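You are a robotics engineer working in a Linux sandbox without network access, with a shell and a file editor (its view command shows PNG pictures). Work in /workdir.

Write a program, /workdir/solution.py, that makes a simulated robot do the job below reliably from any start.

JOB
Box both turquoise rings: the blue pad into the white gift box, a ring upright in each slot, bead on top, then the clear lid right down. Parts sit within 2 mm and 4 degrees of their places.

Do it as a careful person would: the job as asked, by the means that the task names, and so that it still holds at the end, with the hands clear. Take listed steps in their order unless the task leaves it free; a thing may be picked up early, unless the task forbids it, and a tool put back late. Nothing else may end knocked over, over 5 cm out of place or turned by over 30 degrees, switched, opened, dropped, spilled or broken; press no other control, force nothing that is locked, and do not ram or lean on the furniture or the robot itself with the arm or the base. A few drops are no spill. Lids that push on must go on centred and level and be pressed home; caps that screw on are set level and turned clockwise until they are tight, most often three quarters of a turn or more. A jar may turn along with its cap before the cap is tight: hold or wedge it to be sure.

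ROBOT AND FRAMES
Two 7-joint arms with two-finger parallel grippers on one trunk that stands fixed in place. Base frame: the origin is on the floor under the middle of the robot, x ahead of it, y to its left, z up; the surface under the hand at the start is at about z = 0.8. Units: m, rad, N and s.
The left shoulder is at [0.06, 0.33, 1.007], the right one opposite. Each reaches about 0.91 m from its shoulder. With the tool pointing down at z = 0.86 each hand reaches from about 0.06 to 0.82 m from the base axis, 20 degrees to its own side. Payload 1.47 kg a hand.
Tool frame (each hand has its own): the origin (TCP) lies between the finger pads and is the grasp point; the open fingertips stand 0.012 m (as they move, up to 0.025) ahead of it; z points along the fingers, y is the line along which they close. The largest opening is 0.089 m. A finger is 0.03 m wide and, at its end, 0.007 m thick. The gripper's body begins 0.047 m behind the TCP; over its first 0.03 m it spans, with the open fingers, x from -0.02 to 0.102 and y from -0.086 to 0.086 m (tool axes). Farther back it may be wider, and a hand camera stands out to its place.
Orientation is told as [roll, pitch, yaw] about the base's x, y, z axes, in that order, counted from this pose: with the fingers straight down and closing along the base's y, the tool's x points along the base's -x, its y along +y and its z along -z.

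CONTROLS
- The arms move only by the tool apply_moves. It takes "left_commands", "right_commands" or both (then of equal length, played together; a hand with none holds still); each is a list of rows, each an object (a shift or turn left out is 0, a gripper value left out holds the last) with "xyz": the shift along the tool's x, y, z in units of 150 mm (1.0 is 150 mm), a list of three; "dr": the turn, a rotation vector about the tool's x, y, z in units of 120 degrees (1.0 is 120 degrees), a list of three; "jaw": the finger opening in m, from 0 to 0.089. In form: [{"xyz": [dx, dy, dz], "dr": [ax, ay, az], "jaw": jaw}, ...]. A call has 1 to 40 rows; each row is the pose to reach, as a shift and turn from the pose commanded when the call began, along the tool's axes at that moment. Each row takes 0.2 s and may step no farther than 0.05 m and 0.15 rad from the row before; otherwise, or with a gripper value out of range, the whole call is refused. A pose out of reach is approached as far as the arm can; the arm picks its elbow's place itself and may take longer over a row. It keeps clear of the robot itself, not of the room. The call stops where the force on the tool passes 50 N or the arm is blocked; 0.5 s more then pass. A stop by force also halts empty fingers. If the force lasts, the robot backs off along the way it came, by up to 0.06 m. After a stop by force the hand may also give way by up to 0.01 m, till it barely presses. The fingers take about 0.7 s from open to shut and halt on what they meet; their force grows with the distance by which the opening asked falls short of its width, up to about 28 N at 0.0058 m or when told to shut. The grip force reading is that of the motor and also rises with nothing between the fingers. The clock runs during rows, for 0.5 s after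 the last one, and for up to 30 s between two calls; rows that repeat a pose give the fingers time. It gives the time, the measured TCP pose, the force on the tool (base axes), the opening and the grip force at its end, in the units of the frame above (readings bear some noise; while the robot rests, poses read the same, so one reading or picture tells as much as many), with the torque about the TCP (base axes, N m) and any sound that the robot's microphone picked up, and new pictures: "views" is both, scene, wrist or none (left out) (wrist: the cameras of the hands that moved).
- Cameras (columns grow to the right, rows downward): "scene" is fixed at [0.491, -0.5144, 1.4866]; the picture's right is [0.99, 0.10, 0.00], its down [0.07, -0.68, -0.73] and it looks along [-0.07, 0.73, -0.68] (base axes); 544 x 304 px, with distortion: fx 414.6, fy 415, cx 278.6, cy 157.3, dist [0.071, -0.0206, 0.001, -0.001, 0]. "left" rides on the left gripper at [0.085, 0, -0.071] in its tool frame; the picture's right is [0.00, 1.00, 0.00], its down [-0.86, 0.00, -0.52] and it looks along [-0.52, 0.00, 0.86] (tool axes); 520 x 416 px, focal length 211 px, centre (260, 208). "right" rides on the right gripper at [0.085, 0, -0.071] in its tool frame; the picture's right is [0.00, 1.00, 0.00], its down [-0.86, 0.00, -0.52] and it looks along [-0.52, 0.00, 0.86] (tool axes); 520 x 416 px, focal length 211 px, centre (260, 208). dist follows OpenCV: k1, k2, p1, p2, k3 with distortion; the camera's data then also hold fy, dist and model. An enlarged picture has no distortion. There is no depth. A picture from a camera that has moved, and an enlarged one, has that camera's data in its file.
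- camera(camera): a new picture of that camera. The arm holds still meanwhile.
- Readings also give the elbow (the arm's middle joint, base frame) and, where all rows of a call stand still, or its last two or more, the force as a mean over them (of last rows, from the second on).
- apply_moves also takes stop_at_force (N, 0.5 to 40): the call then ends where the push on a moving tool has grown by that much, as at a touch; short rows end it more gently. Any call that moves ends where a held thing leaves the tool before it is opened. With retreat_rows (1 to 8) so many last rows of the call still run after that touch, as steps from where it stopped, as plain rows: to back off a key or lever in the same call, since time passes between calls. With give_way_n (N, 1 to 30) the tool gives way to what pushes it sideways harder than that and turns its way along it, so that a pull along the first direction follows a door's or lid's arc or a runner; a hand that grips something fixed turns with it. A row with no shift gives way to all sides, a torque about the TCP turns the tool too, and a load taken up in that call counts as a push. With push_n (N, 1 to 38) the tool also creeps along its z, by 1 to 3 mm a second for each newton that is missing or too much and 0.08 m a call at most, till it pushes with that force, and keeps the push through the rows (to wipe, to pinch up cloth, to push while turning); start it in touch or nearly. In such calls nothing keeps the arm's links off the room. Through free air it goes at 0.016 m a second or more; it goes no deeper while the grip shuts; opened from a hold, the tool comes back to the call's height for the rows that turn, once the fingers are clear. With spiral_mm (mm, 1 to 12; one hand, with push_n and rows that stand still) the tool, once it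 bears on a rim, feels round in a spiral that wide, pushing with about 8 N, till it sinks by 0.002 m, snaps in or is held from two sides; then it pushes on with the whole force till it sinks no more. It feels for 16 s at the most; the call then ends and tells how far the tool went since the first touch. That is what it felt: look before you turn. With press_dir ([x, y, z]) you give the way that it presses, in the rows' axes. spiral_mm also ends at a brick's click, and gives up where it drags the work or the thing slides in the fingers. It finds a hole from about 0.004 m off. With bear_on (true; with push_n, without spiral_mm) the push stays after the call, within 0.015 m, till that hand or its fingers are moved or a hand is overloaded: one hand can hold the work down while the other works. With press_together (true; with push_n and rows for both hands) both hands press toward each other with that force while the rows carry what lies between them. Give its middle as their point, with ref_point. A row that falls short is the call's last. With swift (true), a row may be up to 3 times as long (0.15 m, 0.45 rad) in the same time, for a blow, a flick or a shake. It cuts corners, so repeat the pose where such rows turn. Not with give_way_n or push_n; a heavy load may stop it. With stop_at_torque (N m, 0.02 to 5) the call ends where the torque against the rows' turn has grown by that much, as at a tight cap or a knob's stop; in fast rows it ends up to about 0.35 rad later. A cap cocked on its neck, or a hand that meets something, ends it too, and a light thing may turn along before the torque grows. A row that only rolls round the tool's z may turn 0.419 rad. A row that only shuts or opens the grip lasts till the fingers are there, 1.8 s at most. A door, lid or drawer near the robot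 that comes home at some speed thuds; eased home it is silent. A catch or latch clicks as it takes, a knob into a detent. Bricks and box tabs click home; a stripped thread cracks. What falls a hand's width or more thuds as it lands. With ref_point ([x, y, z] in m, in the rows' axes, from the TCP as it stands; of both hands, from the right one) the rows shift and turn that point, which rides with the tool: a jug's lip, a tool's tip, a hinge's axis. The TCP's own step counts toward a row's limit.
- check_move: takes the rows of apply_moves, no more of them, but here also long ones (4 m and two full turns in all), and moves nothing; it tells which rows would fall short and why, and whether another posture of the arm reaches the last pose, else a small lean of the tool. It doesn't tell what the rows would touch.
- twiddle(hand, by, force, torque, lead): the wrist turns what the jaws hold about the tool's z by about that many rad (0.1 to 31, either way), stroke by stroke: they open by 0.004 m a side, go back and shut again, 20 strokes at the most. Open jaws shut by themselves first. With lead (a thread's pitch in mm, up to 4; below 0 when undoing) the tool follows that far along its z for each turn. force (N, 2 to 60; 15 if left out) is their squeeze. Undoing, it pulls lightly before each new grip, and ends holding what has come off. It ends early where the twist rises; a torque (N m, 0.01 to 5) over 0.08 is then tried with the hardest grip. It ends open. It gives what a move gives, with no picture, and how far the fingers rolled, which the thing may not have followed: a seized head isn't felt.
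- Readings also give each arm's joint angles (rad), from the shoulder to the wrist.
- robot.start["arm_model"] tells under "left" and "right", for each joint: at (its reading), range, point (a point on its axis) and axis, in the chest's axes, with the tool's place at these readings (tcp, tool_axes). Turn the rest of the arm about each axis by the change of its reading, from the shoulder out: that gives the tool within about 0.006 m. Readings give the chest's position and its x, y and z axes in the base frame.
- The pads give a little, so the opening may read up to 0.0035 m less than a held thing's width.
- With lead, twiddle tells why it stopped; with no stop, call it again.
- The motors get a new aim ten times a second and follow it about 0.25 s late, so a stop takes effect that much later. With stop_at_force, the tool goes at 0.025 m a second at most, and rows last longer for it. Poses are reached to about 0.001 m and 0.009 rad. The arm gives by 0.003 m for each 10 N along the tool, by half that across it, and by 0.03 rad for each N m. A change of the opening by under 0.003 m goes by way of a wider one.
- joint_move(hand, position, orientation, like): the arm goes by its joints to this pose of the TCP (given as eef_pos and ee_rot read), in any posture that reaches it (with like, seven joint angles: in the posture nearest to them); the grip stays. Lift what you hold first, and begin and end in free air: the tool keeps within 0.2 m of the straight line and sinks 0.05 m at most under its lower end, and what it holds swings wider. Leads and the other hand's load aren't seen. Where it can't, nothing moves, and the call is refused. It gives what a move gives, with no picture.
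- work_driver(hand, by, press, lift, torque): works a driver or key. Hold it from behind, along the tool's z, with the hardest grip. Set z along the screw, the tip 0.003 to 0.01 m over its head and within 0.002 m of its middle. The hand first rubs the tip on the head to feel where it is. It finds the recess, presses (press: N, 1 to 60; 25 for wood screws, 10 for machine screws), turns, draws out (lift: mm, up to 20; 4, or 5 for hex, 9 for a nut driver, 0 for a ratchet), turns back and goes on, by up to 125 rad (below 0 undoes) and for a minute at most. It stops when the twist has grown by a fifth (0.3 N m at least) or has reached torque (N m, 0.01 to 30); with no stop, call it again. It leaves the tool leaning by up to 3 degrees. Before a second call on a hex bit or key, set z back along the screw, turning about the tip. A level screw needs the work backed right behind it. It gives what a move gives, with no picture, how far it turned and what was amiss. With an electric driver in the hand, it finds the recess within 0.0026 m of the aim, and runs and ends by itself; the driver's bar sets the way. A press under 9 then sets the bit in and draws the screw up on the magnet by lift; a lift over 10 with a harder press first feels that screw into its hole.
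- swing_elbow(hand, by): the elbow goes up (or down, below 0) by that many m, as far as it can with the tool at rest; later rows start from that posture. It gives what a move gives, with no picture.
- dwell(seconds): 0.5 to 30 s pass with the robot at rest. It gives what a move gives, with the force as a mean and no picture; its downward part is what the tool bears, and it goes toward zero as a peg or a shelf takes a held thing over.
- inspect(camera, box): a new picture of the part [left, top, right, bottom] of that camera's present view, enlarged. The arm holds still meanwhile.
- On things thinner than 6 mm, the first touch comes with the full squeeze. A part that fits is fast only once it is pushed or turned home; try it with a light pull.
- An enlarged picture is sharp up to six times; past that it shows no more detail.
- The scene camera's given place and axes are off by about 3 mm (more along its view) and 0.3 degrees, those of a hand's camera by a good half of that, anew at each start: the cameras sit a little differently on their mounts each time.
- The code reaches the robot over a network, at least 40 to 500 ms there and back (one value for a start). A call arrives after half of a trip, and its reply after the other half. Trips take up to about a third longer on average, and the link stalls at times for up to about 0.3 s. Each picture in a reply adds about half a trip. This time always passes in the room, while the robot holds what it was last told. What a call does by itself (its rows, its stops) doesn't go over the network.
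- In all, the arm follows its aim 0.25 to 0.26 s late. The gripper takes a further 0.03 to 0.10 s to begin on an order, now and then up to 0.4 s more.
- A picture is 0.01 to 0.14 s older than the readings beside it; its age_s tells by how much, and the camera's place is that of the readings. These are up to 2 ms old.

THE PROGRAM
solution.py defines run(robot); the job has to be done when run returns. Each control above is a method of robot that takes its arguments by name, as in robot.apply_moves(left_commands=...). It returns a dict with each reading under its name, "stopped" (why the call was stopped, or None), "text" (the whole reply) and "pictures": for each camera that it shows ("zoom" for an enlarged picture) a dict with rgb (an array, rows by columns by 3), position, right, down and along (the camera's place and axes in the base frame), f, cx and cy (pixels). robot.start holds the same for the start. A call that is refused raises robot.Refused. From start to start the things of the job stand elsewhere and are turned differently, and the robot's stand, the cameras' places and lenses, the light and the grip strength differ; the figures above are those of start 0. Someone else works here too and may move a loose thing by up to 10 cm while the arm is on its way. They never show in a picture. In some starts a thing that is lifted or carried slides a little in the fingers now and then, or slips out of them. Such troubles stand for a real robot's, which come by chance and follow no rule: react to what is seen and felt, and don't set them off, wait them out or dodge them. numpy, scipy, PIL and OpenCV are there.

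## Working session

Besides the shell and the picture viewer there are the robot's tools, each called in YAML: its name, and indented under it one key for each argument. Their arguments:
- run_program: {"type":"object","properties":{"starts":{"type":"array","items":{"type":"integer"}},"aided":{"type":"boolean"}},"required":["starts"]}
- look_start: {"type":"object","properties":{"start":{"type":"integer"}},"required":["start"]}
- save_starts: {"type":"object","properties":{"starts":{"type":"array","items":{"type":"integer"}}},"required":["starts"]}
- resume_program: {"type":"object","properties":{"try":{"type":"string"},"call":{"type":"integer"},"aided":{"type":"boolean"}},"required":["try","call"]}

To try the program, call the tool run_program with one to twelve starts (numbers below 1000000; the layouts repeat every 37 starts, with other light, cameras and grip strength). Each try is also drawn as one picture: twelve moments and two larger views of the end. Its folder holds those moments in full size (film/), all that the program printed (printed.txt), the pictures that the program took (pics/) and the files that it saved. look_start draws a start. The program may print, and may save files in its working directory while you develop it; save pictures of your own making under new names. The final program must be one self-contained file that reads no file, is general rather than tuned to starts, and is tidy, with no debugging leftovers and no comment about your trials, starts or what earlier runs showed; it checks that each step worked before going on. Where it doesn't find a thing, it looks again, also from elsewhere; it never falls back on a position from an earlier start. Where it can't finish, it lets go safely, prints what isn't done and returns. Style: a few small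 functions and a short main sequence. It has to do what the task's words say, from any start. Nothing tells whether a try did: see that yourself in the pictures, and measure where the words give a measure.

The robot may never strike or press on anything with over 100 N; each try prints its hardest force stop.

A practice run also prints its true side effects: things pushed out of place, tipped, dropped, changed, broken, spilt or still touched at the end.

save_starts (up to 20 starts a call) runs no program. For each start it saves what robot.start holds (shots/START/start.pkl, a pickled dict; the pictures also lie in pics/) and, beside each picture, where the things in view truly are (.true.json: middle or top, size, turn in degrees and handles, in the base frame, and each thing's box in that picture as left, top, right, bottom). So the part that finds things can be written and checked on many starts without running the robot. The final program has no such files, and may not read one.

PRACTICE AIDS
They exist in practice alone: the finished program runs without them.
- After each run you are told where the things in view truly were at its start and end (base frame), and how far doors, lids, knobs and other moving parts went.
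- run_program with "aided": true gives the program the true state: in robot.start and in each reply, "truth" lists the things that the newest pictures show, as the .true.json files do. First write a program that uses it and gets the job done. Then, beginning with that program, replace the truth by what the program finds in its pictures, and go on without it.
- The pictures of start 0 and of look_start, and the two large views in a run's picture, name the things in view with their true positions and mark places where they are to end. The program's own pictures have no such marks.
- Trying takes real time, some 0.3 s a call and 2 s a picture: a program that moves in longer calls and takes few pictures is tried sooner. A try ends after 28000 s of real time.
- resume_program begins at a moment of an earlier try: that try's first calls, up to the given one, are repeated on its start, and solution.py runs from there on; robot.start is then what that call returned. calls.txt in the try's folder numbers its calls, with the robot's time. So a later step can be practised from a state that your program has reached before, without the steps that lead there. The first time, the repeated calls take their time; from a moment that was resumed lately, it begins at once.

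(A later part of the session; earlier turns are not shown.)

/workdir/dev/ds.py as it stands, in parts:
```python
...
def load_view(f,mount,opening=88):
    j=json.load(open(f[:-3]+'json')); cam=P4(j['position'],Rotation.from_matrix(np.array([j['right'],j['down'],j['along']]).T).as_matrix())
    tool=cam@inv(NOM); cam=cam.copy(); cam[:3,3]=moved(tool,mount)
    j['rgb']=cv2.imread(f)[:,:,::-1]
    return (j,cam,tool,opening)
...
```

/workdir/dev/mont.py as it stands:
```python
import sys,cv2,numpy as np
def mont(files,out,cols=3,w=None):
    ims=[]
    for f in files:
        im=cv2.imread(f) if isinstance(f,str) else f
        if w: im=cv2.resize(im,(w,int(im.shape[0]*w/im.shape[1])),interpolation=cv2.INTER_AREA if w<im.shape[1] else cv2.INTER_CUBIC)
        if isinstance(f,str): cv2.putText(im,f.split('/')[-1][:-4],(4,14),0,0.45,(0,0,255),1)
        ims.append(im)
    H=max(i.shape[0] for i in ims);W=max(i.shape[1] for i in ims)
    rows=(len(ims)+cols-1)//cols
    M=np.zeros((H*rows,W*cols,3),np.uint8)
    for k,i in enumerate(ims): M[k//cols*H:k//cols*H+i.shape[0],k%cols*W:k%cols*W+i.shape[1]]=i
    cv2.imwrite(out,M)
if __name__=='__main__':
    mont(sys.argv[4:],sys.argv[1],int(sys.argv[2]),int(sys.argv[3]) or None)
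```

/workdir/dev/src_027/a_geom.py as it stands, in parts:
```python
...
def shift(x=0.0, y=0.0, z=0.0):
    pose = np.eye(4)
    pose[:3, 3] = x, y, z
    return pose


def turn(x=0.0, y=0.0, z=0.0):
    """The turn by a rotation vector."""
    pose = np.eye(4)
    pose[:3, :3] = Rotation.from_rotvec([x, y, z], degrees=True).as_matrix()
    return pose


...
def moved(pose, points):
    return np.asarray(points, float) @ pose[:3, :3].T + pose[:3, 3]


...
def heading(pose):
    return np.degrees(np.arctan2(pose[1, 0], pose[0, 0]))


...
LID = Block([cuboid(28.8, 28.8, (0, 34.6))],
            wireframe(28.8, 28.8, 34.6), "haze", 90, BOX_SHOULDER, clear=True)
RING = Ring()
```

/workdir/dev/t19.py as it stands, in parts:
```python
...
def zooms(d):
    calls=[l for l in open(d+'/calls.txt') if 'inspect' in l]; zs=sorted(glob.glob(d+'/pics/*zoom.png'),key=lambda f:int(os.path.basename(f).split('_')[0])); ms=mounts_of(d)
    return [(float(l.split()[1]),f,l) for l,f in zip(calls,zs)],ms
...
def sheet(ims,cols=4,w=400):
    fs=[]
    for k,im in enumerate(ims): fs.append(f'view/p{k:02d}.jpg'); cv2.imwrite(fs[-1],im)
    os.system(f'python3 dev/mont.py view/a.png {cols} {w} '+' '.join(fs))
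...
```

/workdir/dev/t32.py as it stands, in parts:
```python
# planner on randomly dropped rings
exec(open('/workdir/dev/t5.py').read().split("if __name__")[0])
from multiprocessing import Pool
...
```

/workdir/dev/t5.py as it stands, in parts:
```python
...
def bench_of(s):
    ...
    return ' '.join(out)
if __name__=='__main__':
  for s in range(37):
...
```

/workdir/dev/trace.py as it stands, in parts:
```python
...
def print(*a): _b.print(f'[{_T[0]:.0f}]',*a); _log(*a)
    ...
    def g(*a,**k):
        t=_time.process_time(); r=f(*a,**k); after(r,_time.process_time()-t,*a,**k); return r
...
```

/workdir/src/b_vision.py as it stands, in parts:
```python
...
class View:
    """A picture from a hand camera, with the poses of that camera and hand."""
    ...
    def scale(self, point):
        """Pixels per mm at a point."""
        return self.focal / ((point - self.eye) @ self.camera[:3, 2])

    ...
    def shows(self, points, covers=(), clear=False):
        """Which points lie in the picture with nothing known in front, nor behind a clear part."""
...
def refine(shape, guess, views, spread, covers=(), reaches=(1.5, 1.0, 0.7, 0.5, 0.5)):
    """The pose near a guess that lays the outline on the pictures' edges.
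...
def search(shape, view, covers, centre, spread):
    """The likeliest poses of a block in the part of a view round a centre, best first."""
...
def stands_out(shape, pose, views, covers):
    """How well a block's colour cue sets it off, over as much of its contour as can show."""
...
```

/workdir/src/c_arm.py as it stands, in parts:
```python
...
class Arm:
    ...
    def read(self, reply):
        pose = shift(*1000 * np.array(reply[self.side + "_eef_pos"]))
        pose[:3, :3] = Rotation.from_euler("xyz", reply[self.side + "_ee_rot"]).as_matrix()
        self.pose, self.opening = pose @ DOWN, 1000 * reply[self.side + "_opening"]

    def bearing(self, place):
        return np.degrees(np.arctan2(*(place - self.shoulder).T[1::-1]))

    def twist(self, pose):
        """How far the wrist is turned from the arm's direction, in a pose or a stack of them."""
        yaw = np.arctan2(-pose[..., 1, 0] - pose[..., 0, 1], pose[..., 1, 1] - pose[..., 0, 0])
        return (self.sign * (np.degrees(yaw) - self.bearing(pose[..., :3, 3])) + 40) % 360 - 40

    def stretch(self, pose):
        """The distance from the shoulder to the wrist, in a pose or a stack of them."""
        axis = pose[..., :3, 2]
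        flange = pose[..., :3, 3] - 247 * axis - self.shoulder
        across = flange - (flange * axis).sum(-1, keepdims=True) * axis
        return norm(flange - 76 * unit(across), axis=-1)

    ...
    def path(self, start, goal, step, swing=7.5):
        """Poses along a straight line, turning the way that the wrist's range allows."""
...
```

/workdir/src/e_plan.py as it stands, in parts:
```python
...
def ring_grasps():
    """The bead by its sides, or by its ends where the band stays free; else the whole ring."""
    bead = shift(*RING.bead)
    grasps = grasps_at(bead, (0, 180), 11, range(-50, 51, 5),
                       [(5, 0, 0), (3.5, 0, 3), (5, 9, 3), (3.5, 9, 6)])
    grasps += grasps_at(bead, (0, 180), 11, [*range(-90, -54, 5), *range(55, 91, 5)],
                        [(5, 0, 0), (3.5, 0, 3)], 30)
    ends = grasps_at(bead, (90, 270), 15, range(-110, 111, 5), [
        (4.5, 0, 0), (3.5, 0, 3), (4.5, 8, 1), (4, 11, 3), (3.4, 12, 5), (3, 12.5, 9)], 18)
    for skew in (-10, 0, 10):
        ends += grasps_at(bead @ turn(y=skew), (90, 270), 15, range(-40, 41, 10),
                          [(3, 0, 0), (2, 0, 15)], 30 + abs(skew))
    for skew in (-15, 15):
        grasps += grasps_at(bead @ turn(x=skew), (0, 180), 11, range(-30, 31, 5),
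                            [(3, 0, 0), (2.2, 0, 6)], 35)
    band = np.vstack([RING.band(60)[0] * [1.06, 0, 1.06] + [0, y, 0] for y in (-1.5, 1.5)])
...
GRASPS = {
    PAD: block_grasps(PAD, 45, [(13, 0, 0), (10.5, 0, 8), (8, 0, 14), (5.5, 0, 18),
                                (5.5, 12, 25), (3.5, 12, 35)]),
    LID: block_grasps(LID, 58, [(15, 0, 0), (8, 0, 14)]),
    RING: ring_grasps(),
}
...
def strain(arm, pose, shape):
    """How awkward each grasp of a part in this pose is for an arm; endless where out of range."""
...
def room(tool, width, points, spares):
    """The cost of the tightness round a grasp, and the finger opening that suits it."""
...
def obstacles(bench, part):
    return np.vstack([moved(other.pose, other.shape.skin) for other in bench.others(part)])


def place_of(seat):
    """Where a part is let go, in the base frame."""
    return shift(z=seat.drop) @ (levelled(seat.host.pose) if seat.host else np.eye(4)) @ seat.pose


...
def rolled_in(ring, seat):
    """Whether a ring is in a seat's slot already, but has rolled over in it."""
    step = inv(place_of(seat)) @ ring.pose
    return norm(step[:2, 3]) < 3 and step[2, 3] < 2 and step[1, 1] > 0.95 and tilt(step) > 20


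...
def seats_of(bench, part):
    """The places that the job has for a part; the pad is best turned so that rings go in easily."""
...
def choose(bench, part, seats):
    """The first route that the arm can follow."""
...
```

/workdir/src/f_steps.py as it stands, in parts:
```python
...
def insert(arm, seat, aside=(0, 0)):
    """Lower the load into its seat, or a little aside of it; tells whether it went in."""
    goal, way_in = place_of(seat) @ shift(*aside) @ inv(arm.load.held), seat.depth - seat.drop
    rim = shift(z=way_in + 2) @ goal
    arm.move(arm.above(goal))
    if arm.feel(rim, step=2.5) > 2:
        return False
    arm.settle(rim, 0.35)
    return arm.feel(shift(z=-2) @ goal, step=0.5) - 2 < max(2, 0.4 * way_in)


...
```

```bash
cd /workdir && awk -F'[][]' '$2>225 && $2<325' runs/028_start105/trace.txt | cut -c1-150; sh dev/sum2.sh runs/02[1-8]_* | grep ">pad" | grep -v "^\[[0-9]*\] pad" | grep -E "NS\(| s[4-9]\.| s1[0-9]" | cut -c1-210
```

```text
[226]    feel [-0.22  0.08  2.3 ] F [-0.3 -0.4  0. ] stop
[239]   fit pad [708.44 -41.58 804.37] yaw -3.1 tilt 0.3 q 0.88 2 c0.83 2.6s ov20
[239]   fit ring [708.2  -51.92 822.64] yaw 175.6 tilt 0.0 [708.2  -51.92 835.44] q 0.97 2.1s
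[239] SEATED first ring [-0.33 -0.11 -0.02] [ 0.   -0.   -1.31]
[239] ROUTE second ring right to pad cost 23.6 w 11 gc 0.0 open 19 ['(tw171 ln15 st586)', '(tw28 ln15 st584)'] 1.2s
[256]    feel [-0.41 -1.07  0.14] F [-0.6  0.2  0.7] 
[257]    feel [-0.61 -0.87 -0.36] F [-0.2 -0.2 -0.4] 
[263]    settle [ 0.29 -0.07 -0.86] 0.13
[265]  took second ring 10.7
[273]   in hand [-0.05  1.39  0.63] [ 6.8   0.12 -0.6 ] q 0.92 open 10.6
[273]   fit pad [708.74 -41.17 804.51] yaw -3.1 tilt 0.1 q 1.0 1 c0.82 0.1s ov25
[284]    feel [-0.61 -0.15 -0.53] F [0.1 1.  0. ] 
[290]    settle [-0.21 -0.05 -0.23] 0.58
[296]    feel [-0.51 -0.35  5.77] F [0.2 0.7 0.9] stop
[309]   fit pad [708.67 -43.6  804.43] yaw -2.8 tilt 0.1 q 0.9 2 c0.74 1.8s ov26
[309]   fit ring [708.67 -53.98 822.6 ] yaw 176.5 tilt 0.0 [708.67 -53.97 835.4 ] q 0.96 1.4s
[309] SEATED first ring [-0.51 -0.09 -0.14] [ 0.01 -0.   -0.66]
[322]   fit pad [708.97 -43.55 804.08] yaw -3.0 tilt 0.1 q 0.91 2 c0.82 0.1s ov29
[322]   fit ring [709.93 -30.83 823.26] yaw 14.6 tilt 53.3 [719.97 -32.96 830.91] q 0.85 1.2s
[322] NOT SEATED second ring [10.43  0.7  -4.27] [11.83 52.03  7.09]
[322]   unreachable right ['(tw26 ln9 st594)', '(tw123 ln9 st533)']
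[322]   unreachable right ['(tw26 ln9 st594)', '(tw125 ln9 st500)']
[322] ROUTE first ring right to ring holder cost 45.4 w 11 gc 0.0 open 14.5 ['(tw206 ln9 st594)', '(tw122 ln9 st480)'] 7.5s
[197] second>pad l w11 gc0 l4/4: hand(3.5 0.5 -3.3|1 -9 -2 q0.93) s4.3 NS(10.0 -0.7 -4.2|0 53 -2) [275] to take hold of the second ring; NS(10.8 -0.5 -5.1|-1 50 4) [313] to take hold of the second ring; NS(10.6
[525] first>pad r w15 gc19 l5/0: s22.4 [543]did not get round the first ring; NS(-1.5 0.7 -0.8|0 -1 -0) [593]no way to take hold of the pad; NS(-2.9 1.2 -2.9|-1 2 0) [619]no way to take hold of the pad; NS(-0.4
[688] first>pad r w15 gc19 l5/0: s22.3 [713]did not get round the first ring; NS(-0.0 1.6 -2.1|1 -2 -0) [742]no way to take hold of the pad; [908]the pad cannot be found; [1028]the pad cannot be found; [1158]th
[1341] second>pad r w15 gc19 l0/0: NS(-10.8 -0.2 -4.2|-2 -54 3)
[1009] second>pad r w11 gc0 l0/0: s2.5 NS(0.1 0.2 0.3|18 6 6)
[1069] second>pad r w15 gc19 l9/9: hand(0.2 0.0 0.0|0 -1 1 q0.42) s12.4 s11.4 hand(-0.2 -0.3 0.6|0 2 1 q0.55) s9.7 s8.1 hand(0.0 0.0 0.0|-0 0 0 q0.37) [1153]the second ring has slipped; s4.0 NS(11.1 -0.9 -4.3|3
[1556] first>pad r w11 gc3 l1/45: hand(0.1 -0.1 -0.0|-0 -0 -0 q0.69) s12.6 s12.1 s9.8 s9.0 hand(-0.1 -0.1 0.0|0 0 -0 q0.63) s10.7 s10.4 hand(-0.1 0.2 0.0|1 0 -2 q0.61) s7.7 s6.9 hand(-0.0 0.0 0.0|0 0 -0 q0.55) 
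[1877] second>pad r w11 gc3 l7/0: hand(-0.3 -0.5 -0.3|-2 -0 -7 q0.89) s1.9 NS(0.1 0.1 -8.1|84 -0 0) [1967]y to take hold of the first ring; [1987] Not in place: first ring, lid
[782] first>pad r w15 gc27 l46/35: s9.6 s7.9 hand(0.2 0.2 0.2|-0 -3 4 q0.88) s10.8 s10.6 s10.5 s10.1 s9.1 s7.4 s10.4 s8.8 s9.2 s6.5 s9.8 s9.8 hand(-0.1 -0.1 0.0|-0 0 -0 q0.66) s9.4 s8.9 hand(-0.2 -0.1 0.1|-0 5 
[1342] first>pad l w11 gc0 l0/0: s12.2 s12.1 hand(0.4 -0.6 -0.1|-2 0 2 q0.88) s1.6
[402] first>pad r w11 gc0 l0/0: [431] STOP sabotage ring 29 [561.15  -0.11 855.28] [('turquoise', [0.5 [431]sabotage ring 1; NS(18.6 -13.6 -5.6|81 10 11)
[800] second>pad r w15 gc23 l51/30: NS(-0.2 0.0 0.3|0 0 -4)
[192] second>pad r w11 gc0 l5/5: s12.1 s9.7 hand(-0.9 2.4 0.7|8 -0 9 q0.79) s11.4 s11.3 s11.9 s11.9 s11.3 s11.1 s12.5 s12.5 s11.2 s11.0 s12.2 s12.1 s11.7 s11.6 [394]ring would not go into its place; s0.7
[261] second>pad r w11 gc0 l5/4: s8.3 NS(-7.0 1.2 -6.1|72 11 11)
[315] second>pad r w15 gc27 l3/70: [346]the pad is not where it was; s1.8 NS(-4.7 -0.3 -6.4|75 13 12)
[212] second>pad l w11 gc0 l0/0: s11.1
[615] second>pad l w11 gc0 l6/0: hand(1.0 -0.4 -1.2|-0 0 1 q0.9) s12.2 s11.9
[314] first>pad r w11 gc0 l5/5: s7.9 s8.2 s14.2 s7.5 s13.1 s6.8 [453]ring would not go into its place;
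[534] first>pad r w11 gc0 l5/5: s6.7 s6.4 NS(-0.5 0.4 0.1|-0 -0 -4)
[630] second>pad r w11 gc0 l5/4: s1.4 s5.2 [643]id not get round the second ring;
[617] second>pad r w11 gc6 l5/4: hand(0.1 -1.5 -0.2|-6 -0 -4 q0.91) NS(-0.5 0.5 0.3|6 -3 -9)
[688] second>pad r w11 gc6 l7/0: hand(-0.0 -1.7 0.0|-7 0 1 q0.87) s12.8 s10.9 s1.6
[1107] first>pad r w11 gc0 l0/0: s6.7 hand(-0.8 0.2 0.7|2 0 5 q0.94) s7.9 s13.1 hand(-0.2 0.7 0.1|3 0 4 q0.86) s12.3 s12.5 hand(-0.1 0.1 0.1|1 1 4 q0.86) s11.7 [1245]ring would not go into its place; s11.4
[132] first>pad r w11 gc53 l2/17: hand(0.6 1.2 -1.9|3 -2 -9 q0.73) NS(-0.5 2.3 -1.3|-0 -0 1)
[257] second>pad l w11 gc0 l5/4: hand(-0.1 2.0 0.3|8 -0 -0 q0.92) s8.6 s8.9 s12.9 s8.7 s12.8 s12.5 [384]ring would not go into its place; s1.8
[478] second>pad l w11 gc0 l5/5: hand(0.2 2.0 0.3|9 -0 -6 q0.92) s12.1 hand(0.3 -0.3 0.0|1 -1 -6 q0.78) s11.6 s11.9 s11.8 s11.9 hand(0.3 -0.0 -0.1|1 -1 -5 q0.83) s10.8 [609]ring would not go into its place; s1.
[703] second>pad l w11 gc0 l5/4: s6.8 s6.6 s7.8 s8.0 s12.9 s12.8 [836]ring would not go into its place; s2.0
[926] second>pad l w11 gc0 l5/4: hand(0.3 -1.5 0.5|-6 0 -0 q0.92) s4.2
[148] first>pad l w15 gc31 l14/15: hand(-0.1 0.1 -0.5|7 0 -2 q0.92) s10.6 s9.5
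[239] second>pad l w11 gc6 l14/15: hand(1.0 -0.6 1.0|-3 1 -4 q0.89) s6.0 NS(0.4 -0.4 0.1|-0 -0 4)
[280] first>pad r w11 gc6 l5/4: hand(-0.1 1.1 0.1|3 0 4 q0.89) s12.5 s12.7 hand(0.0 0.7 0.3|1 0 6 q0.86) s13.0 s12.5 s13.8 s12.6 [415]ring would not go into its place; DROP [424]d met something or lost its load
[478] second>pad r w11 gc0 l0/0: hand(0.7 0.2 -1.0|1 -0 -4 q0.93) s12.0
[722] first>pad r w11 gc0 l0/0: s6.1
[228] second>pad l w11 gc0 l0/0: s5.7
[157] first>pad r w11 gc0 l5/4: s2.6 NS(-0.3 -0.1 0.4|0 0 4)
[222] first>pad r w11 gc0 l9/9: s12.7 s2.2
[239] second>pad r w11 gc0 l15/15: hand(-0.1 1.4 0.6|7 0 -1 q0.92) s5.8 NS(10.4 0.7 -4.3|12 52 7)
[136] first>pad l w11 gc0 l0/0: hand(1.9 0.3 0.6|-0 -6 2 q0.63) NS(2.4 -0.1 0.6|-2 9 -3)
[255] second>pad l w11 gc0 l0/0: hand(0.1 -0.6 0.2|-3 -0 6 q0.91) s11.3 s11.1 s1.4
[439] second>pad r w15 gc23 l51/30: NS(0.5 -0.0 0.4|-0 0 -6)
[505] second>pad r w15 gc19 l5/5: s12.4 hand(0.2 -0.0 -0.0|-0 -0 -4 q0.84) s12.1
[873] first>pad l w11 gc0 l2/9: s12.0 s1.7
[1039] second>pad l w11 gc3 l15/15: [1128]   STOP short ['right hand out of reach, approached as far as th [1130]   STOP short ['right hand out of reach, approached as far as th [1132]   STOP short ['right hand
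[1686] second>pad l w15 gc19 l29/30: hand(-0.0 -0.2 -2.2|0 0 1 q0.87) NS(0.1 0.4 0.1|-0 0 5)
[1898] second>pad l w15 gc19 l25/25: s2.5 [2001]   STOP short ['right hand out of reach, approached as far as th [2004]   STOP short ['right hand out of reach, approached as far as th [2006]   STOP short ['righ
[2299] second>pad l w15 gc19 l29/30: hand(-0.1 0.8 -2.9|-0 0 2 q0.85) [2357]the pad is not where it was; [2717]the lid cannot be found; [3138]   STOP short ['left hand out of reach, approached as far as the [31
[3330] second>pad l w15 gc19 l29/30: hand(-0.0 0.3 -3.0|-0 0 1 q0.88) [3371]   STOP short ['left hand out of reach, approached as far as the [3373]   STOP short ['left hand out of reach, approached as far as th
```

```bash
cd /workdir && cat > dev/st4.py <<'E'
import glob,re,numpy as np,os
rows=[]
for d in sorted(glob.glob('runs/02[1-68]_*')):
    if not os.path.exists(d+'/trace.txt'): continue
    L=open(d+'/trace.txt').read().split('\n'); cur=None
    for l in L:
        B=re.findall(r'\[([^\]]*)\]',l)
        if 'ROUTE' in l and 'cost' in l:
            cur=None
            m=re.search(r'ROUTE (.*) (left|right) to (.*) cost \S+ w (\S+) gc (\S+) open (\S+)',l)
            if 'ring' in m[1] and m[4]=='11': cur=dict(d=d[5:],t=B[0],to=m[3][:4],gc=float(m[5]),ln=re.findall(r'ln(\d+)',l),stops=[],hand=None,op=None,set=None); rows.append(cur)
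        elif cur is None: continue
        elif 'settle' in l and cur['op'] is None: cur['set']=B[1]
        elif 'took' in l: cur['op']=float(l.split()[-1])
        elif 'in hand' in l and cur['hand'] is None: cur['hand']=(np.array(B[1].split(),float),np.array(B[2].split(),float))
        elif 'feel' in l and 'stop' in l and cur['op']: cur['stops'].append(float(B[1].split()[2]))
        elif 'left the tool' in l: cur['stops'].append('DROP')
R=[r for r in rows if r['hand'] is not None]
print(len(rows),len(R))
for r in sorted(R,key=lambda r:-np.hypot(r['hand'][1][0],r['hand'][1][2]))[:32]: print(r['d'],r['t'],r['to'],r['gc'],r['ln'],round(r['op'],1),r['hand'][0],r['hand'][1].round(0),r['stops'][:5],r['set'])
print(np.unique([round(r['op'],1) for r in R],return_counts=True))
print([(r['d'],r['t'],round(r['op'],1),r['hand'][1].round(0),r['stops'][:3]) for r in R if any(s=='DROP' or s>4 for s in r['stops'])and np.hypot(r['hand'][1][0],r['hand'][1][2])<2.5])
E
python3 dev/st4.py
```

```text
108 87
024_start3 1877 pad 3.0 ['7', '0'] 11.2 [-0.32 -0.52 -0.27] [-2. -0. -7.] [1.85]  0.04 -0.41 -0.34
028_start105 239 pad 0.0 ['15', '15'] 10.7 [-0.05  1.39  0.63] [ 7.  0. -1.] [5.77]  0.29 -0.07 -0.86
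028_start107 255 pad 0.0 ['0', '0'] 10.8 [ 0.11 -0.61  0.23] [-3. -0.  6.] [11.32, 11.11, 1.36] -0.19  0.31  0.2 
025_start23 955 pad 0.0 ['0', '0'] 10.7 [0.5  0.43 0.17] [ 0. -0. -5.] [2.94]  0.08  0.3  -0.31
024_start3 852 None 6.0 ['13', '50'] 11.5 [-0.07  0.5  -2.09] [ 2.  0. -3.] [] 0.32 0.23 0.22
021_start57 197 pad 0.0 ['4', '4'] 11.1 [ 3.48  0.46 -3.33] [ 1. -9. -2.] [4.3] 0.55 0.26 0.47
024_start14 1262 ring 6.0 ['44', '9'] 11.1 [-0.11 -0.48 -0.28] [-2. -0.  0.] [1.62] -0.18 -0.33  0.61
028_start107 136 pad 0.0 ['0', '0'] 11.0 [1.92 0.31 0.6 ] [-0. -6.  2.] []  0.15 -0.4   0.25
028_start104 222 pad 0.0 ['9', '9'] 11.3 [ 0.03 -0.6  -0.21] [-2.  0.  1.] [12.69, 2.2] -0.24  0.02  0.35
028_start32 203 pad 0.0 ['5', '4'] 10.6 [-0.12 -0.5  -1.61] [-1.  0.  0.] [] -0.01 -0.39  0.59
026_start74 615 pad 0.0 ['6', '0'] 10.8 [ 0.97 -0.38 -1.24] [-0.  0.  1.] [12.16, 11.86]  0.06  0.02 -0.2 
028_start103 196 pad 0.0 ['0', '0'] 11.2 [-0.07 -0.16  0.  ] [-0. -0. -0.] [] -0.11 -0.18  0.55
028_start102 237 pad 0.0 ['0', '0'] 10.9 [-0.01  0.55 -0.  ] [ 0. -0. -0.] [1.91] -0.1  -0.03  0.04
028_start107 196 pad 0.0 ['9', '0'] 10.8 [-0.08  0.18 -0.09] [0. 0. 0.] [] -0.02 -0.35 -0.19
021_start42 220 pad 0.0 ['5', '4'] 11.0 [-0.12  0.4  -0.12] [ 0. -0. -0.] [2.19]  0.06 -0.41  0.31
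028_start35 640 pad 0.0 ['0', '0'] 10.9 [ 0.11 -0.2  -0.19] [-0.  0. -0.] [2.72]  0.39 -0.19 -0.1 
026_start31 284 pad 0.0 ['9', '9'] 11.1 [ 0.17 -0.16 -0.28] [-0.  0.  0.] [2.11] -0.2  -0.24  0.45
023_start3 306 pad 0.0 ['0', '0'] 11.3 [-0.08  0.26 -0.15] [ 0.  0. -0.] [2.19] -0.1  -0.01 -0.15
028_start74 155 pad 0.0 ['0', '0'] 11.1 [-0.03  0.18 -0.03] [ 0. -0. -0.] [] -0.35 -0.12 -0.34
021_start44 195 pad 0.0 ['0', '0'] 11.4 [-0.01  0.2  -0.01] [ 0. -0. -0.] [2.11] 0.09 0.23 0.2 
024_start14 1480 pad 0.0 ['5', '4'] 10.7 [ 0.03  0.01 -0.11] [-0.  0. -0.] [3.29]  0.36  0.06 -0.32
021_start62 328 pad 0.0 ['0', '0'] 11.4 [-0.22  0.13 -0.25] [ 0. -0. -0.] [1.51]  0.32  0.18 -0.79
021_start55 446 pad 0.0 ['14', '14'] 10.8 [-0.15  0.04 -0.25] [-0. -0. -0.] [2.97]  0.22 -0.05 -0.37
024_start14 624 pad 0.0 ['4', '4'] 11.5 [ 0.06  0.03 -0.16] [-0.  0.  0.] []  0.37 -0.07  0.4 
026_start74 347 pad 0.0 ['0', '0'] 10.9 [-0.16 -0.38 -0.15] [-0. -0.  0.] [2.34]  0.14  0.05 -0.86
021_start61 414 pad 0.0 ['4', '4'] 11.2 [ 0.27 -0.16 -0.27] [-0.  0. -0.] [2.38]  0.06 -0.08  0.66
028_start102 164 pad 0.0 ['0', '0'] 10.9 [ 0.14  0.13 -0.28] [0. 0. 0.] [2.9] 0.17 0.34 0.39
026_start31 353 pad 0.0 ['14', '15'] 10.9 [ 0.04 -0.03 -0.01] [-0. -0. -0.] [2.7] -0.27 -0.2  -0.34
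024_start14 1422 None 6.0 ['44', '9'] 11.2 [ 0.44 -0.28 -0.57] [-0.  0. -0.] []  0.18 -0.02  0.71
024_start12 496 pad 0.0 ['0', '0'] 10.7 [-0.08  0.07 -0.  ] [-0.  0.  0.] [2.18] 0.21 0.23 0.07
026_start34 139 pad 0.0 ['0', '0'] 11.3 [-0.02  0.2  -0.03] [ 0. -0. -0.] [1.74]  0.39 -0.03  0.16
026_start30 544 pad 0.0 ['4', '4'] 10.9 [ 0.53  0.3  -0.36] [0. 0. 0.] [] 0.11 0.23 0.65
(array([10.4, 10.5, 10.6, 10.7, 10.8, 10.9, 11. , 11.1, 11.2, 11.3, 11.4,
       11.5]), array([ 1,  5,  7,  7, 11, 15,  8,  9, 14,  5,  2,  3]))
[('021_start57', '197', 11.1, array([ 1., -9., -2.]), [4.3]), ('024_start3', '1556', 10.9, array([-0., -0., -0.]), [12.58, 12.08, 9.84]), ('025_start21', '1342', 10.9, array([-0., -0., -0.]), [12.2, 12.1, 1.63]), ('026_start30', '192', 10.7, array([-0.,  0.,  0.]), [12.13, 9.73, 11.4]), ('026_start32', '261', 10.6, array([-0.,  0.,  0.]), [8.26]), ('026_start36', '212', 10.6, array([-0., -0.,  0.]), [11.11]), ('026_start74', '615', 10.8, array([-0.,  0.,  1.]), [12.16, 11.86]), ('028_start104', '222', 11.3, array([-2.,  0.,  1.]), [12.69, 2.2]), ('028_start105', '322', 10.6, array([ 0.,  0., -0.]), [11.97, 1.3]), ('028_start55', '873', 11.2, array([-0., -0., -0.]), [12.01, 1.68])]
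```

```bash
cd /workdir && python3 - <<'E'
p='src/e_plan.py'; s=open(p).read()
s=s.replace("""                        [(5, 0, 0), (3.5, 0, 3)], 30)
""","""                        [(5, 0, 0), (3.5, 0, 3), (3.5, 10, 8), (2.2, 10, 20)], 30)
""")
open(p,'w').write(s)
p='src/f_steps.py'; s=open(p).read()
s=s.replace("step=0.5) - 2 < max(2, 0.4 * way_in)","step=0.5) < 4")
open(p,'w').write(s)
E
cat > dev/t35.py <<'E'
# rolled rings in the pad's slot
exec(open('/workdir/dev/t5.py').read().split("if __name__")[0])
from multiprocessing import Pool
def one(k):
    rng=np.random.default_rng(k); n=k%37
    b=bench_of(n)
    if any(p.pose is None for p in b.parts): return
    seat=min(seats_of(b,b.pad),key=lambda s:s.cost); b.pad.pose=b.box.pose@seat.pose
    A,B=b.rings; sg=rng.choice([-1,1]); B.pose=b.pad.pose@shift(y=-10.45*sg,z=18.3); B.placed=True
    A.pose=b.pad.pose@shift(y=10.45*sg,z=18.3)@turn(x=rng.normal(0,5),z=rng.normal(0,4))@turn(y=53 if k//37%2 else -53)@shift(z=rng.normal(0,.4))
    bead=A.pose[:3,2]; out=[]
    for step in range(3):
        try: r=choose(b,A,seats_of(b,A))
        except Trouble: out.append('FAIL'); break
        roll=r.seat.host is not None and r.part is A and rolled_in(A,r.seat)
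        out.append(f"{'A' if r.part is A else 'B'}>{'roll' if roll else r.seat.host.name[:4] if r.seat.host else 'tab'}:w{r.grasp.width:.0f}c{r.grasp.cost:.0f}o{r.opening-r.grasp.width:.0f}"+('!' if r.seat.cost>=300 else ''))
        if r.part is A: break
        B.pose=place_of(r.seat); B.placed=False
    return n,b.box.pose[:2,3].round(),round(np.degrees(np.arctan2(bead[1],bead[0]))),' '.join(out)
if __name__=='__main__':
    with Pool(2) as P: res=[r for r in P.map(one,range(74),4) if r]
    print(Counter(re.sub(r':\S*[^!\s]','',r[3]) for r in res) if (re:=__import__('re')) else 0)
    for r in res:
        if 'FAIL' in r[3] or '!' in r[3]: print(*r)
E
time OMP_NUM_THREADS=1 OPENBLAS_NUM_THREADS=1 python3 dev/t35.py
```

```text
Counter({'B>ring A>roll': 24, 'A>roll': 23, 'B>ring A>pad': 7, 'A>pad': 5, 'A>tab!': 5, 'B>ring A>ring': 4, 'B>ring FAIL': 2, 'A>ring': 2, 'B>ring A>tab!': 1, 'A>tab': 1})
6 [695.  63.] 152 B>ring:w11c3o5 A>tab:w11c38o12!
13 [711. -82.] 52 B>ring:w11c3o8 FAIL
18 [708.  42.] 8 A>tab:w11c50o5!
22 [676.  61.] 107 A>tab:w11c3o5!
3 [ 567. -106.] -103 A>tab:w11c3o5!
10 [ 648. -158.] -103 A>tab:w11c6o5!
18 [708.  42.] -160 B>ring:w11c3o8 FAIL
26 [655.  45.] 39 A>tab:w11c50o8!
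real	3m46.147s
user	7m10.803s
sys	0m0.408s
```

```bash
cd /workdir && cat > dev/t36.py <<'E'
exec(open('/workdir/dev/t5.py').read().split("if __name__")[0])
for k in (13,55):
    rng=np.random.default_rng(k); n=k%37
    b=bench_of(n)
    seat=min(seats_of(b,b.pad),key=lambda s:s.cost); b.pad.pose=b.box.pose@seat.pose
    A,B=b.rings; sg=rng.choice([-1,1])
    e=rng.normal(0,5),rng.normal(0,4),rng.normal(0,.4)
    A.pose=b.pad.pose@shift(y=10.45*sg,z=18.3)@turn(x=e[0],z=e[1])@turn(y=53 if k//37%2 else -53)@shift(z=e[2])
    pts=obstacles(b,A)
    free=np.array([room(A.pose@g.hold,g.width,pts,(12,8,5,3.5))[1] is not None for g in GRASPS[RING]])
    print(k,e,heading(b.pad.pose),free.sum(),[((strain(a,A.pose,RING)<np.inf).sum(),(free&(strain(a,A.pose,RING)<np.inf)).sum()) for a in b.arms])
    for a in b.arms: print(a.side,a.bearing(A.pose[:3,3]),[(round(a.stretch(shift(z=45)@A.pose@g.hold)),round(a.twist(A.pose@g.hold))) for g,f in zip(GRASPS[RING],free) if f and a.stretch(shift(z=45)@A.pose@g.hold)<640][:10])
E
python3 dev/t36.py
```

```text
13 (-15.39165955099017, 3.8322559012353876, 0.02785489106437793) -119.99999999999999 4 [(np.int64(22), np.int64(0)), (np.int64(2), np.int64(0))]
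right 20.192348528082334 []
left -32.29187355480676 []
55 (-14.880555857548899, -1.220095522370271, 0.5799551689595187) -170.0 8 [(np.int64(125), np.int64(0)), (np.int64(95), np.int64(0))]
right 29.09719224765578 []
left -24.68739863950178 []
```

```bash
cd /workdir && cat > dev/t37.py <<'E'
exec(open('/workdir/dev/t19.py').read().split("if __name__=='__main__':\n    d=")[0])
d='runs/028_start55'; Z,ms=zooms(d)
lid=shift(685,-224.8,799.8)@turn(z=80.8); ims=[]; keep=[]
for z in Z:
    if 1110<z[0]<3400:
        v=View(*load_view(z[1],ms['right']))
        P=moved(lid,LID.corners)
        if not v.shows(P).all() or v.scale(lid[:3,3])<1.8: continue
        f=refine(LID,lid,[v],(2,2,2,2,2,3))
        print(z[0],f.pose[:3,3],'q',round(f.quality,2),'c',round(stands_out(LID,f.pose,[v],[]),2),'sat',(v.rgb.min(2)>248).mean().round(2), v.eye.round(0),round(v.scale(lid[:3,3]),1))
        ims.append(np.clip(v.rgb,0,255).astype(np.uint8)[:,:,::-1])
ims=ims[:14]+[cv2.imread(f) for f in sorted(glob.glob(d+'/pics/*right.png'))[:2]]
sheet(ims,4,380)
E
python3 dev/t37.py; ls runs/028_start55/pics | head -5; grep -n "fit lid" runs/028_start55/trace.txt | awk '/\[ ?6[6-9].* -2/' | cut -c1-130
```

```text
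1162.1 [ 685.44 -225.21  799.92] q 0.8 c 0.15 sat 0.28 [ 424. -111. 1092.] 3.2
1183.4 [ 682.91 -223.65  800.87] q 1.0 c -0.11 sat 0.0 [ 422.  111. 1091.] 3.1
1477.4 [ 685.48 -224.9   799.96] q 0.79 c 0.17 sat 0.34 [ 422. -112. 1091.] 3.2
1498.9 [ 683.01 -223.81  801.01] q 1.0 c 0.12 sat 0.0 [ 423.  112. 1092.] 3.1
1756.9 [ 685.55 -225.01  799.82] q 0.78 c 0.18 sat 0.34 [ 424. -113. 1092.] 3.2
1779.4 [ 682.96 -223.69  800.96] q 1.0 c 0.16 sat 0.0 [ 424.  111. 1091.] 3.1
2034.9 [ 685.78 -225.35  800.15] q 0.77 c 0.17 sat 0.35 [ 423. -112. 1093.] 3.2
2057.7 [ 682.94 -223.82  800.92] q 0.99 c 0.23 sat 0.0 [ 422.  114. 1090.] 3.1
2238.0 [ 685.56 -225.38  799.48] q 0.86 c 0.11 sat 0.17 [ 423. -114. 1091.] 3.2
2261.5 [ 682.95 -223.49  800.93] q 0.99 c 0.38 sat 0.0 [ 423.  113. 1091.] 3.1
2538.4 [ 685.64 -225.57  799.58] q 0.81 c 0.27 sat 0.5 [ 600. -208.  949.] 3.3
2544.3 [ 684.7  -225.23  799.92] q 0.54 c -0.18 sat 0.41 [ 701. -139.  949.] 3.3
2551.7 [ 684.31 -225.24  799.99] q 0.78 c 0.0 sat 0.29 [ 772. -241.  949.] 3.3
2565.4 [ 685.82 -225.4   799.38] q 0.87 c 0.17 sat 0.24 [ 423. -111. 1092.] 3.2
2586.6 [ 682.77 -223.84  801.09] q 1.0 c 0.1 sat 0.0 [ 422.  111. 1091.] 3.1
2610.8 [ 685.73 -225.01  800.1 ] q 0.7 c 0.17 sat 0.73 [ 534. -112. 1093.] 3.1
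2744.2 [ 685.7  -225.41  799.65] q 0.85 c 0.16 sat 0.27 [ 423. -113. 1091.] 3.2
2764.5 [ 682.95 -223.67  800.82] q 1.0 c 0.49 sat 0.0 [ 422.  112. 1092.] 3.1
2815.0 [ 685.34 -225.57  799.43] q 0.79 c 0.29 sat 0.41 [ 600. -209.  949.] 3.3
2820.7 [ 684.91 -225.56  799.69] q 0.56 c -0.18 sat 0.37 [ 702. -140.  947.] 3.3
2829.1 [ 684.28 -225.45  800.28] q 0.74 c -0.03 sat 0.35 [ 772. -241.  948.] 3.3
2844.2 [ 685.62 -225.12  800.02] q 0.78 c 0.16 sat 0.32 [ 423. -110. 1092.] 3.2
2863.9 [ 682.88 -223.69  800.85] q 0.99 c 0.46 sat 0.0 [ 425.  113. 1091.] 3.1
2875.4 [ 685.25 -225.55  799.47] q 0.8 c 0.31 sat 0.36 [ 598. -208.  947.] 3.3
2881.2 [ 684.86 -225.59  799.57] q 0.47 c -0.17 sat 0.39 [ 701. -139.  948.] 3.3
2889.3 [ 684.62 -225.25  799.78] q 0.83 c 0.03 sat 0.31 [ 771. -241.  948.] 3.3
3049.3 [ 685.63 -225.39  799.36] q 0.86 c 0.15 sat 0.23 [ 423. -112. 1091.] 3.2
3067.8 [ 682.82 -223.79  801.  ] q 1.0 c 0.46 sat 0.0 [ 421.  111. 1093.] 3.1
3080.3 [ 685.7  -225.67  799.82] q 0.81 c 0.29 sat 0.49 [ 601. -207.  948.] 3.3
3086.2 [ 684.97 -225.48  799.32] q 0.42 c -0.16 sat 0.48 [ 701. -141.  948.] 3.3
3093.9 [ 684.26 -225.23  799.74] q 0.81 c 0.16 sat 0.41 [ 770. -242.  947.] 3.3
3182.5 [ 685.65 -225.29  800.23] q 0.68 c 0.21 sat 0.42 [ 423. -111. 1091.] 3.2
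3202.7 [ 683.2  -223.82  801.09] q 0.99 c 0.04 sat 0.0 [ 422.  112. 1090.] 3.1
3229.7 [ 685.89 -225.24  799.32] q 0.83 c 0.1 sat 0.48 [ 533. -113. 1092.] 3.1
000_left.json
000_left.png
000_right.json
000_right.png
000_scene.json
91:[330]   fit lid [ 686.26 -217.79  799.08] yaw 81.3 tilt 0.5 q 0.52 1 c0.36 1.2s ov83
162:[548]   fit lid [ 685.86 -217.98  799.01] yaw 81.2 tilt 0.5 q 0.41 1 c0.29 1.4s ov147
288:[1174]   fit lid [ 685.81 -217.04  799.65] yaw 81.2 tilt 0.5 q 0.17 1 c0.12 1.0s ov231
382:[1495]   fit lid [ 686.62 -218.74  799.13] yaw 81.4 tilt 0.7 q 0.41 1 c0.30 1.7s ov297
455:[1774]   fit lid [ 685.49 -216.74  799.8 ] yaw 81.1 tilt 0.5 q 0.45 1 c0.32 1.8s ov362
527:[2050]   fit lid [ 686.28 -218.25  799.04] yaw 81.4 tilt 0.7 q 0.48 1 c0.35 1.7s ov419
582:[2258]   fit lid [ 685.02 -224.79  799.62] yaw 80.6 tilt 0.2 q 0.94 1 c0.37 0.9s ov473
639:[2544]   fit lid [ 684.62 -225.32  799.52] yaw 80.7 tilt 0.1 q 0.16 2 c0.12 1.3s ov527
640:[2552]   fit lid [ 673.99 -220.75  811.97] yaw 81.1 tilt 0.5 q 0.16 2 c0.29 1.3s ov528
651:[2582]   fit lid [ 685.55 -216.88  799.7 ] yaw 81.1 tilt 0.5 q 0.41 1 c0.29 1.0s ov539
707:[2760]   fit lid [ 685.68 -223.97  799.41] yaw 80.8 tilt 0.2 q 1.0 1 c0.49 0.8s ov594
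717:[2820]   fit lid [ 684.95 -225.16  799.36] yaw 80.6 tilt 0.1 q 0.2 2 c0.13 2.2s ov603
718:[2829]   fit lid [ 673.71 -227.74  812.99] yaw 81.2 tilt 0.8 q 0.16 2 c0.26 1.7s ov604
727:[2860]   fit lid [ 684.7  -224.46  799.34] yaw 80.6 tilt 0.1 q 1.0 1 c0.46 0.6s ov613
728:[2881]   fit lid [ 684.87 -225.08  799.26] yaw 80.7 tilt 0.2 q 0.25 2 c0.16 2.0s ov614
729:[2889]   fit lid [ 667.59 -222.5   799.26] yaw 80.9 tilt 0.5 q 0.28 2 c0.35 2.0s ov615
781:[3064]   fit lid [ 685.45 -224.47  799.64] yaw 80.7 tilt 0.3 q 1.0 1 c0.46 0.5s ov667
782:[3086]   fit lid [ 685.01 -224.96  799.28] yaw 80.7 tilt 0.2 q 0.19 2 c0.15 1.9s ov668
783:[3094]   fit lid [ 674.17 -220.51  811.95] yaw 81.1 tilt 0.4 q 0.19 2 c0.31 1.3s ov669
822:[3199]   fit lid [ 686.22 -217.36  799.16] yaw 81.3 tilt 0.7 q 0.36 1 c0.25 1.6s ov695
916:[3550]   fit lid [ 686.81 -218.97  799.2 ] yaw 81.5 tilt 0.8 q 0.43 1 c0.31 1.4s ov762
975:[3732]   fit lid [ 685.85 -217.33  799.45] yaw 81.3 tilt 0.5 q 0.49 1 c0.35 1.2s ov820
1013:[3869]   fit lid [668.   165.58 811.35] yaw -2.7 tilt 0.8 q 0.44 1 c0.39 1.4s ov858
1037:[3957]   fit lid [ 684.84 -224.5   799.47] yaw 80.7 tilt 0.2 q 1.0 1 c0.42 0.7s ov881
1038:[3976]   fit lid [ 684.82 -225.24  799.49] yaw 80.6 tilt 0.3 q 0.24 2 c0.15 1.4s ov882
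1039:[3983]   fit lid [ 674.07 -220.25  811.5 ] yaw 80.7 tilt 0.4 q 0.22 2 c0.32 1.3s ov883
1048:[4014]   fit lid [ 685.44 -224.21  799.56] yaw 80.7 tilt 0.2 q 1.0 1 c0.49 0.7s ov892
1049:[4034]   fit lid [ 685.02 -225.17  799.12] yaw 80.8 tilt 0.2 q 0.23 2 c0.15 2.2s ov893
1050:[4042]   fit lid [ 674.73 -220.37  812.64] yaw 81.0 tilt 0.3 q 0.19 2 c0.29 1.5s ov894
1130:[4288]   fit lid [ 684.76 -224.    799.14] yaw 80.7 tilt 0.1 q 1.0 1 c0.50 0.8s ov962
1131:[4310]   fit lid [ 684.81 -225.21  799.42] yaw 80.6 tilt 0.3 q 0.13 2 c0.09 2.0s ov963
1132:[4318]   fit lid [ 668.01 -222.73  799.68] yaw 81.1 tilt 0.5 q 0.24 2 c0.32 1.9s ov964
1142:[4351]   fit lid [ 684.67 -223.71  798.94] yaw 80.7 tilt 0.1 q 1.0 1 c0.42 0.8s ov973
1152:[4414]   fit lid [ 684.67 -225.    799.3 ] yaw 80.7 tilt 0.1 q 0.18 2 c0.14 2.0s ov982
1153:[4422]   fit lid [ 667.54 -220.47  799.33] yaw 79.4 tilt 2.5 q 0.22 2 c0.39 1.8s ov983
1163:[4454]   fit lid [ 684.79 -224.44  799.38] yaw 80.6 tilt 0.2 q 1.0 1 c0.47 0.7s ov993
1164:[4477]   fit lid [ 684.77 -225.21  799.35] yaw 80.7 tilt 0.1 q 0.15 2 c0.12 2.1s ov994
1165:[4485]   fit lid [ 667.96 -222.31  799.5 ] yaw 80.8 tilt 0.0 q 0.34 2 c0.37 2.1s ov995
1217:[4664]   fit lid [ 685.21 -224.14  799.65] yaw 80.7 tilt 0.2 q 1.0 1 c0.43 0.5s ov1047
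1218:[4687]   fit lid [ 684.96 -225.12  799.41] yaw 80.7 tilt 0.1 q 0.14 2 c0.11 1.8s ov1048
1219:[4694]   fit lid [ 674.37 -220.43  811.82] yaw 81.2 tilt 0.8 q 0.18 2 c0.28 1.3s ov1049
1266:[4815]   fit lid [ 686.99 -217.72  798.92] yaw 81.4 tilt 0.7 q 0.55 1 c0.38 1.0s ov1075
1409:[5329]   fit lid [ 685.1  -224.47  799.45] yaw 80.7 tilt 0.2 q 0.96 1 c0.38 0.5s ov1197
1410:[5352]   fit lid [ 684.99 -225.03  799.04] yaw 80.7 tilt 0.3 q 0.21 2 c0.14 1.8s ov1198
1411:[5360]   fit lid [ 674.24 -220.44  811.83] yaw 80.9 tilt 0.5 q 0.21 2 c0.31 1.4s ov1199
```

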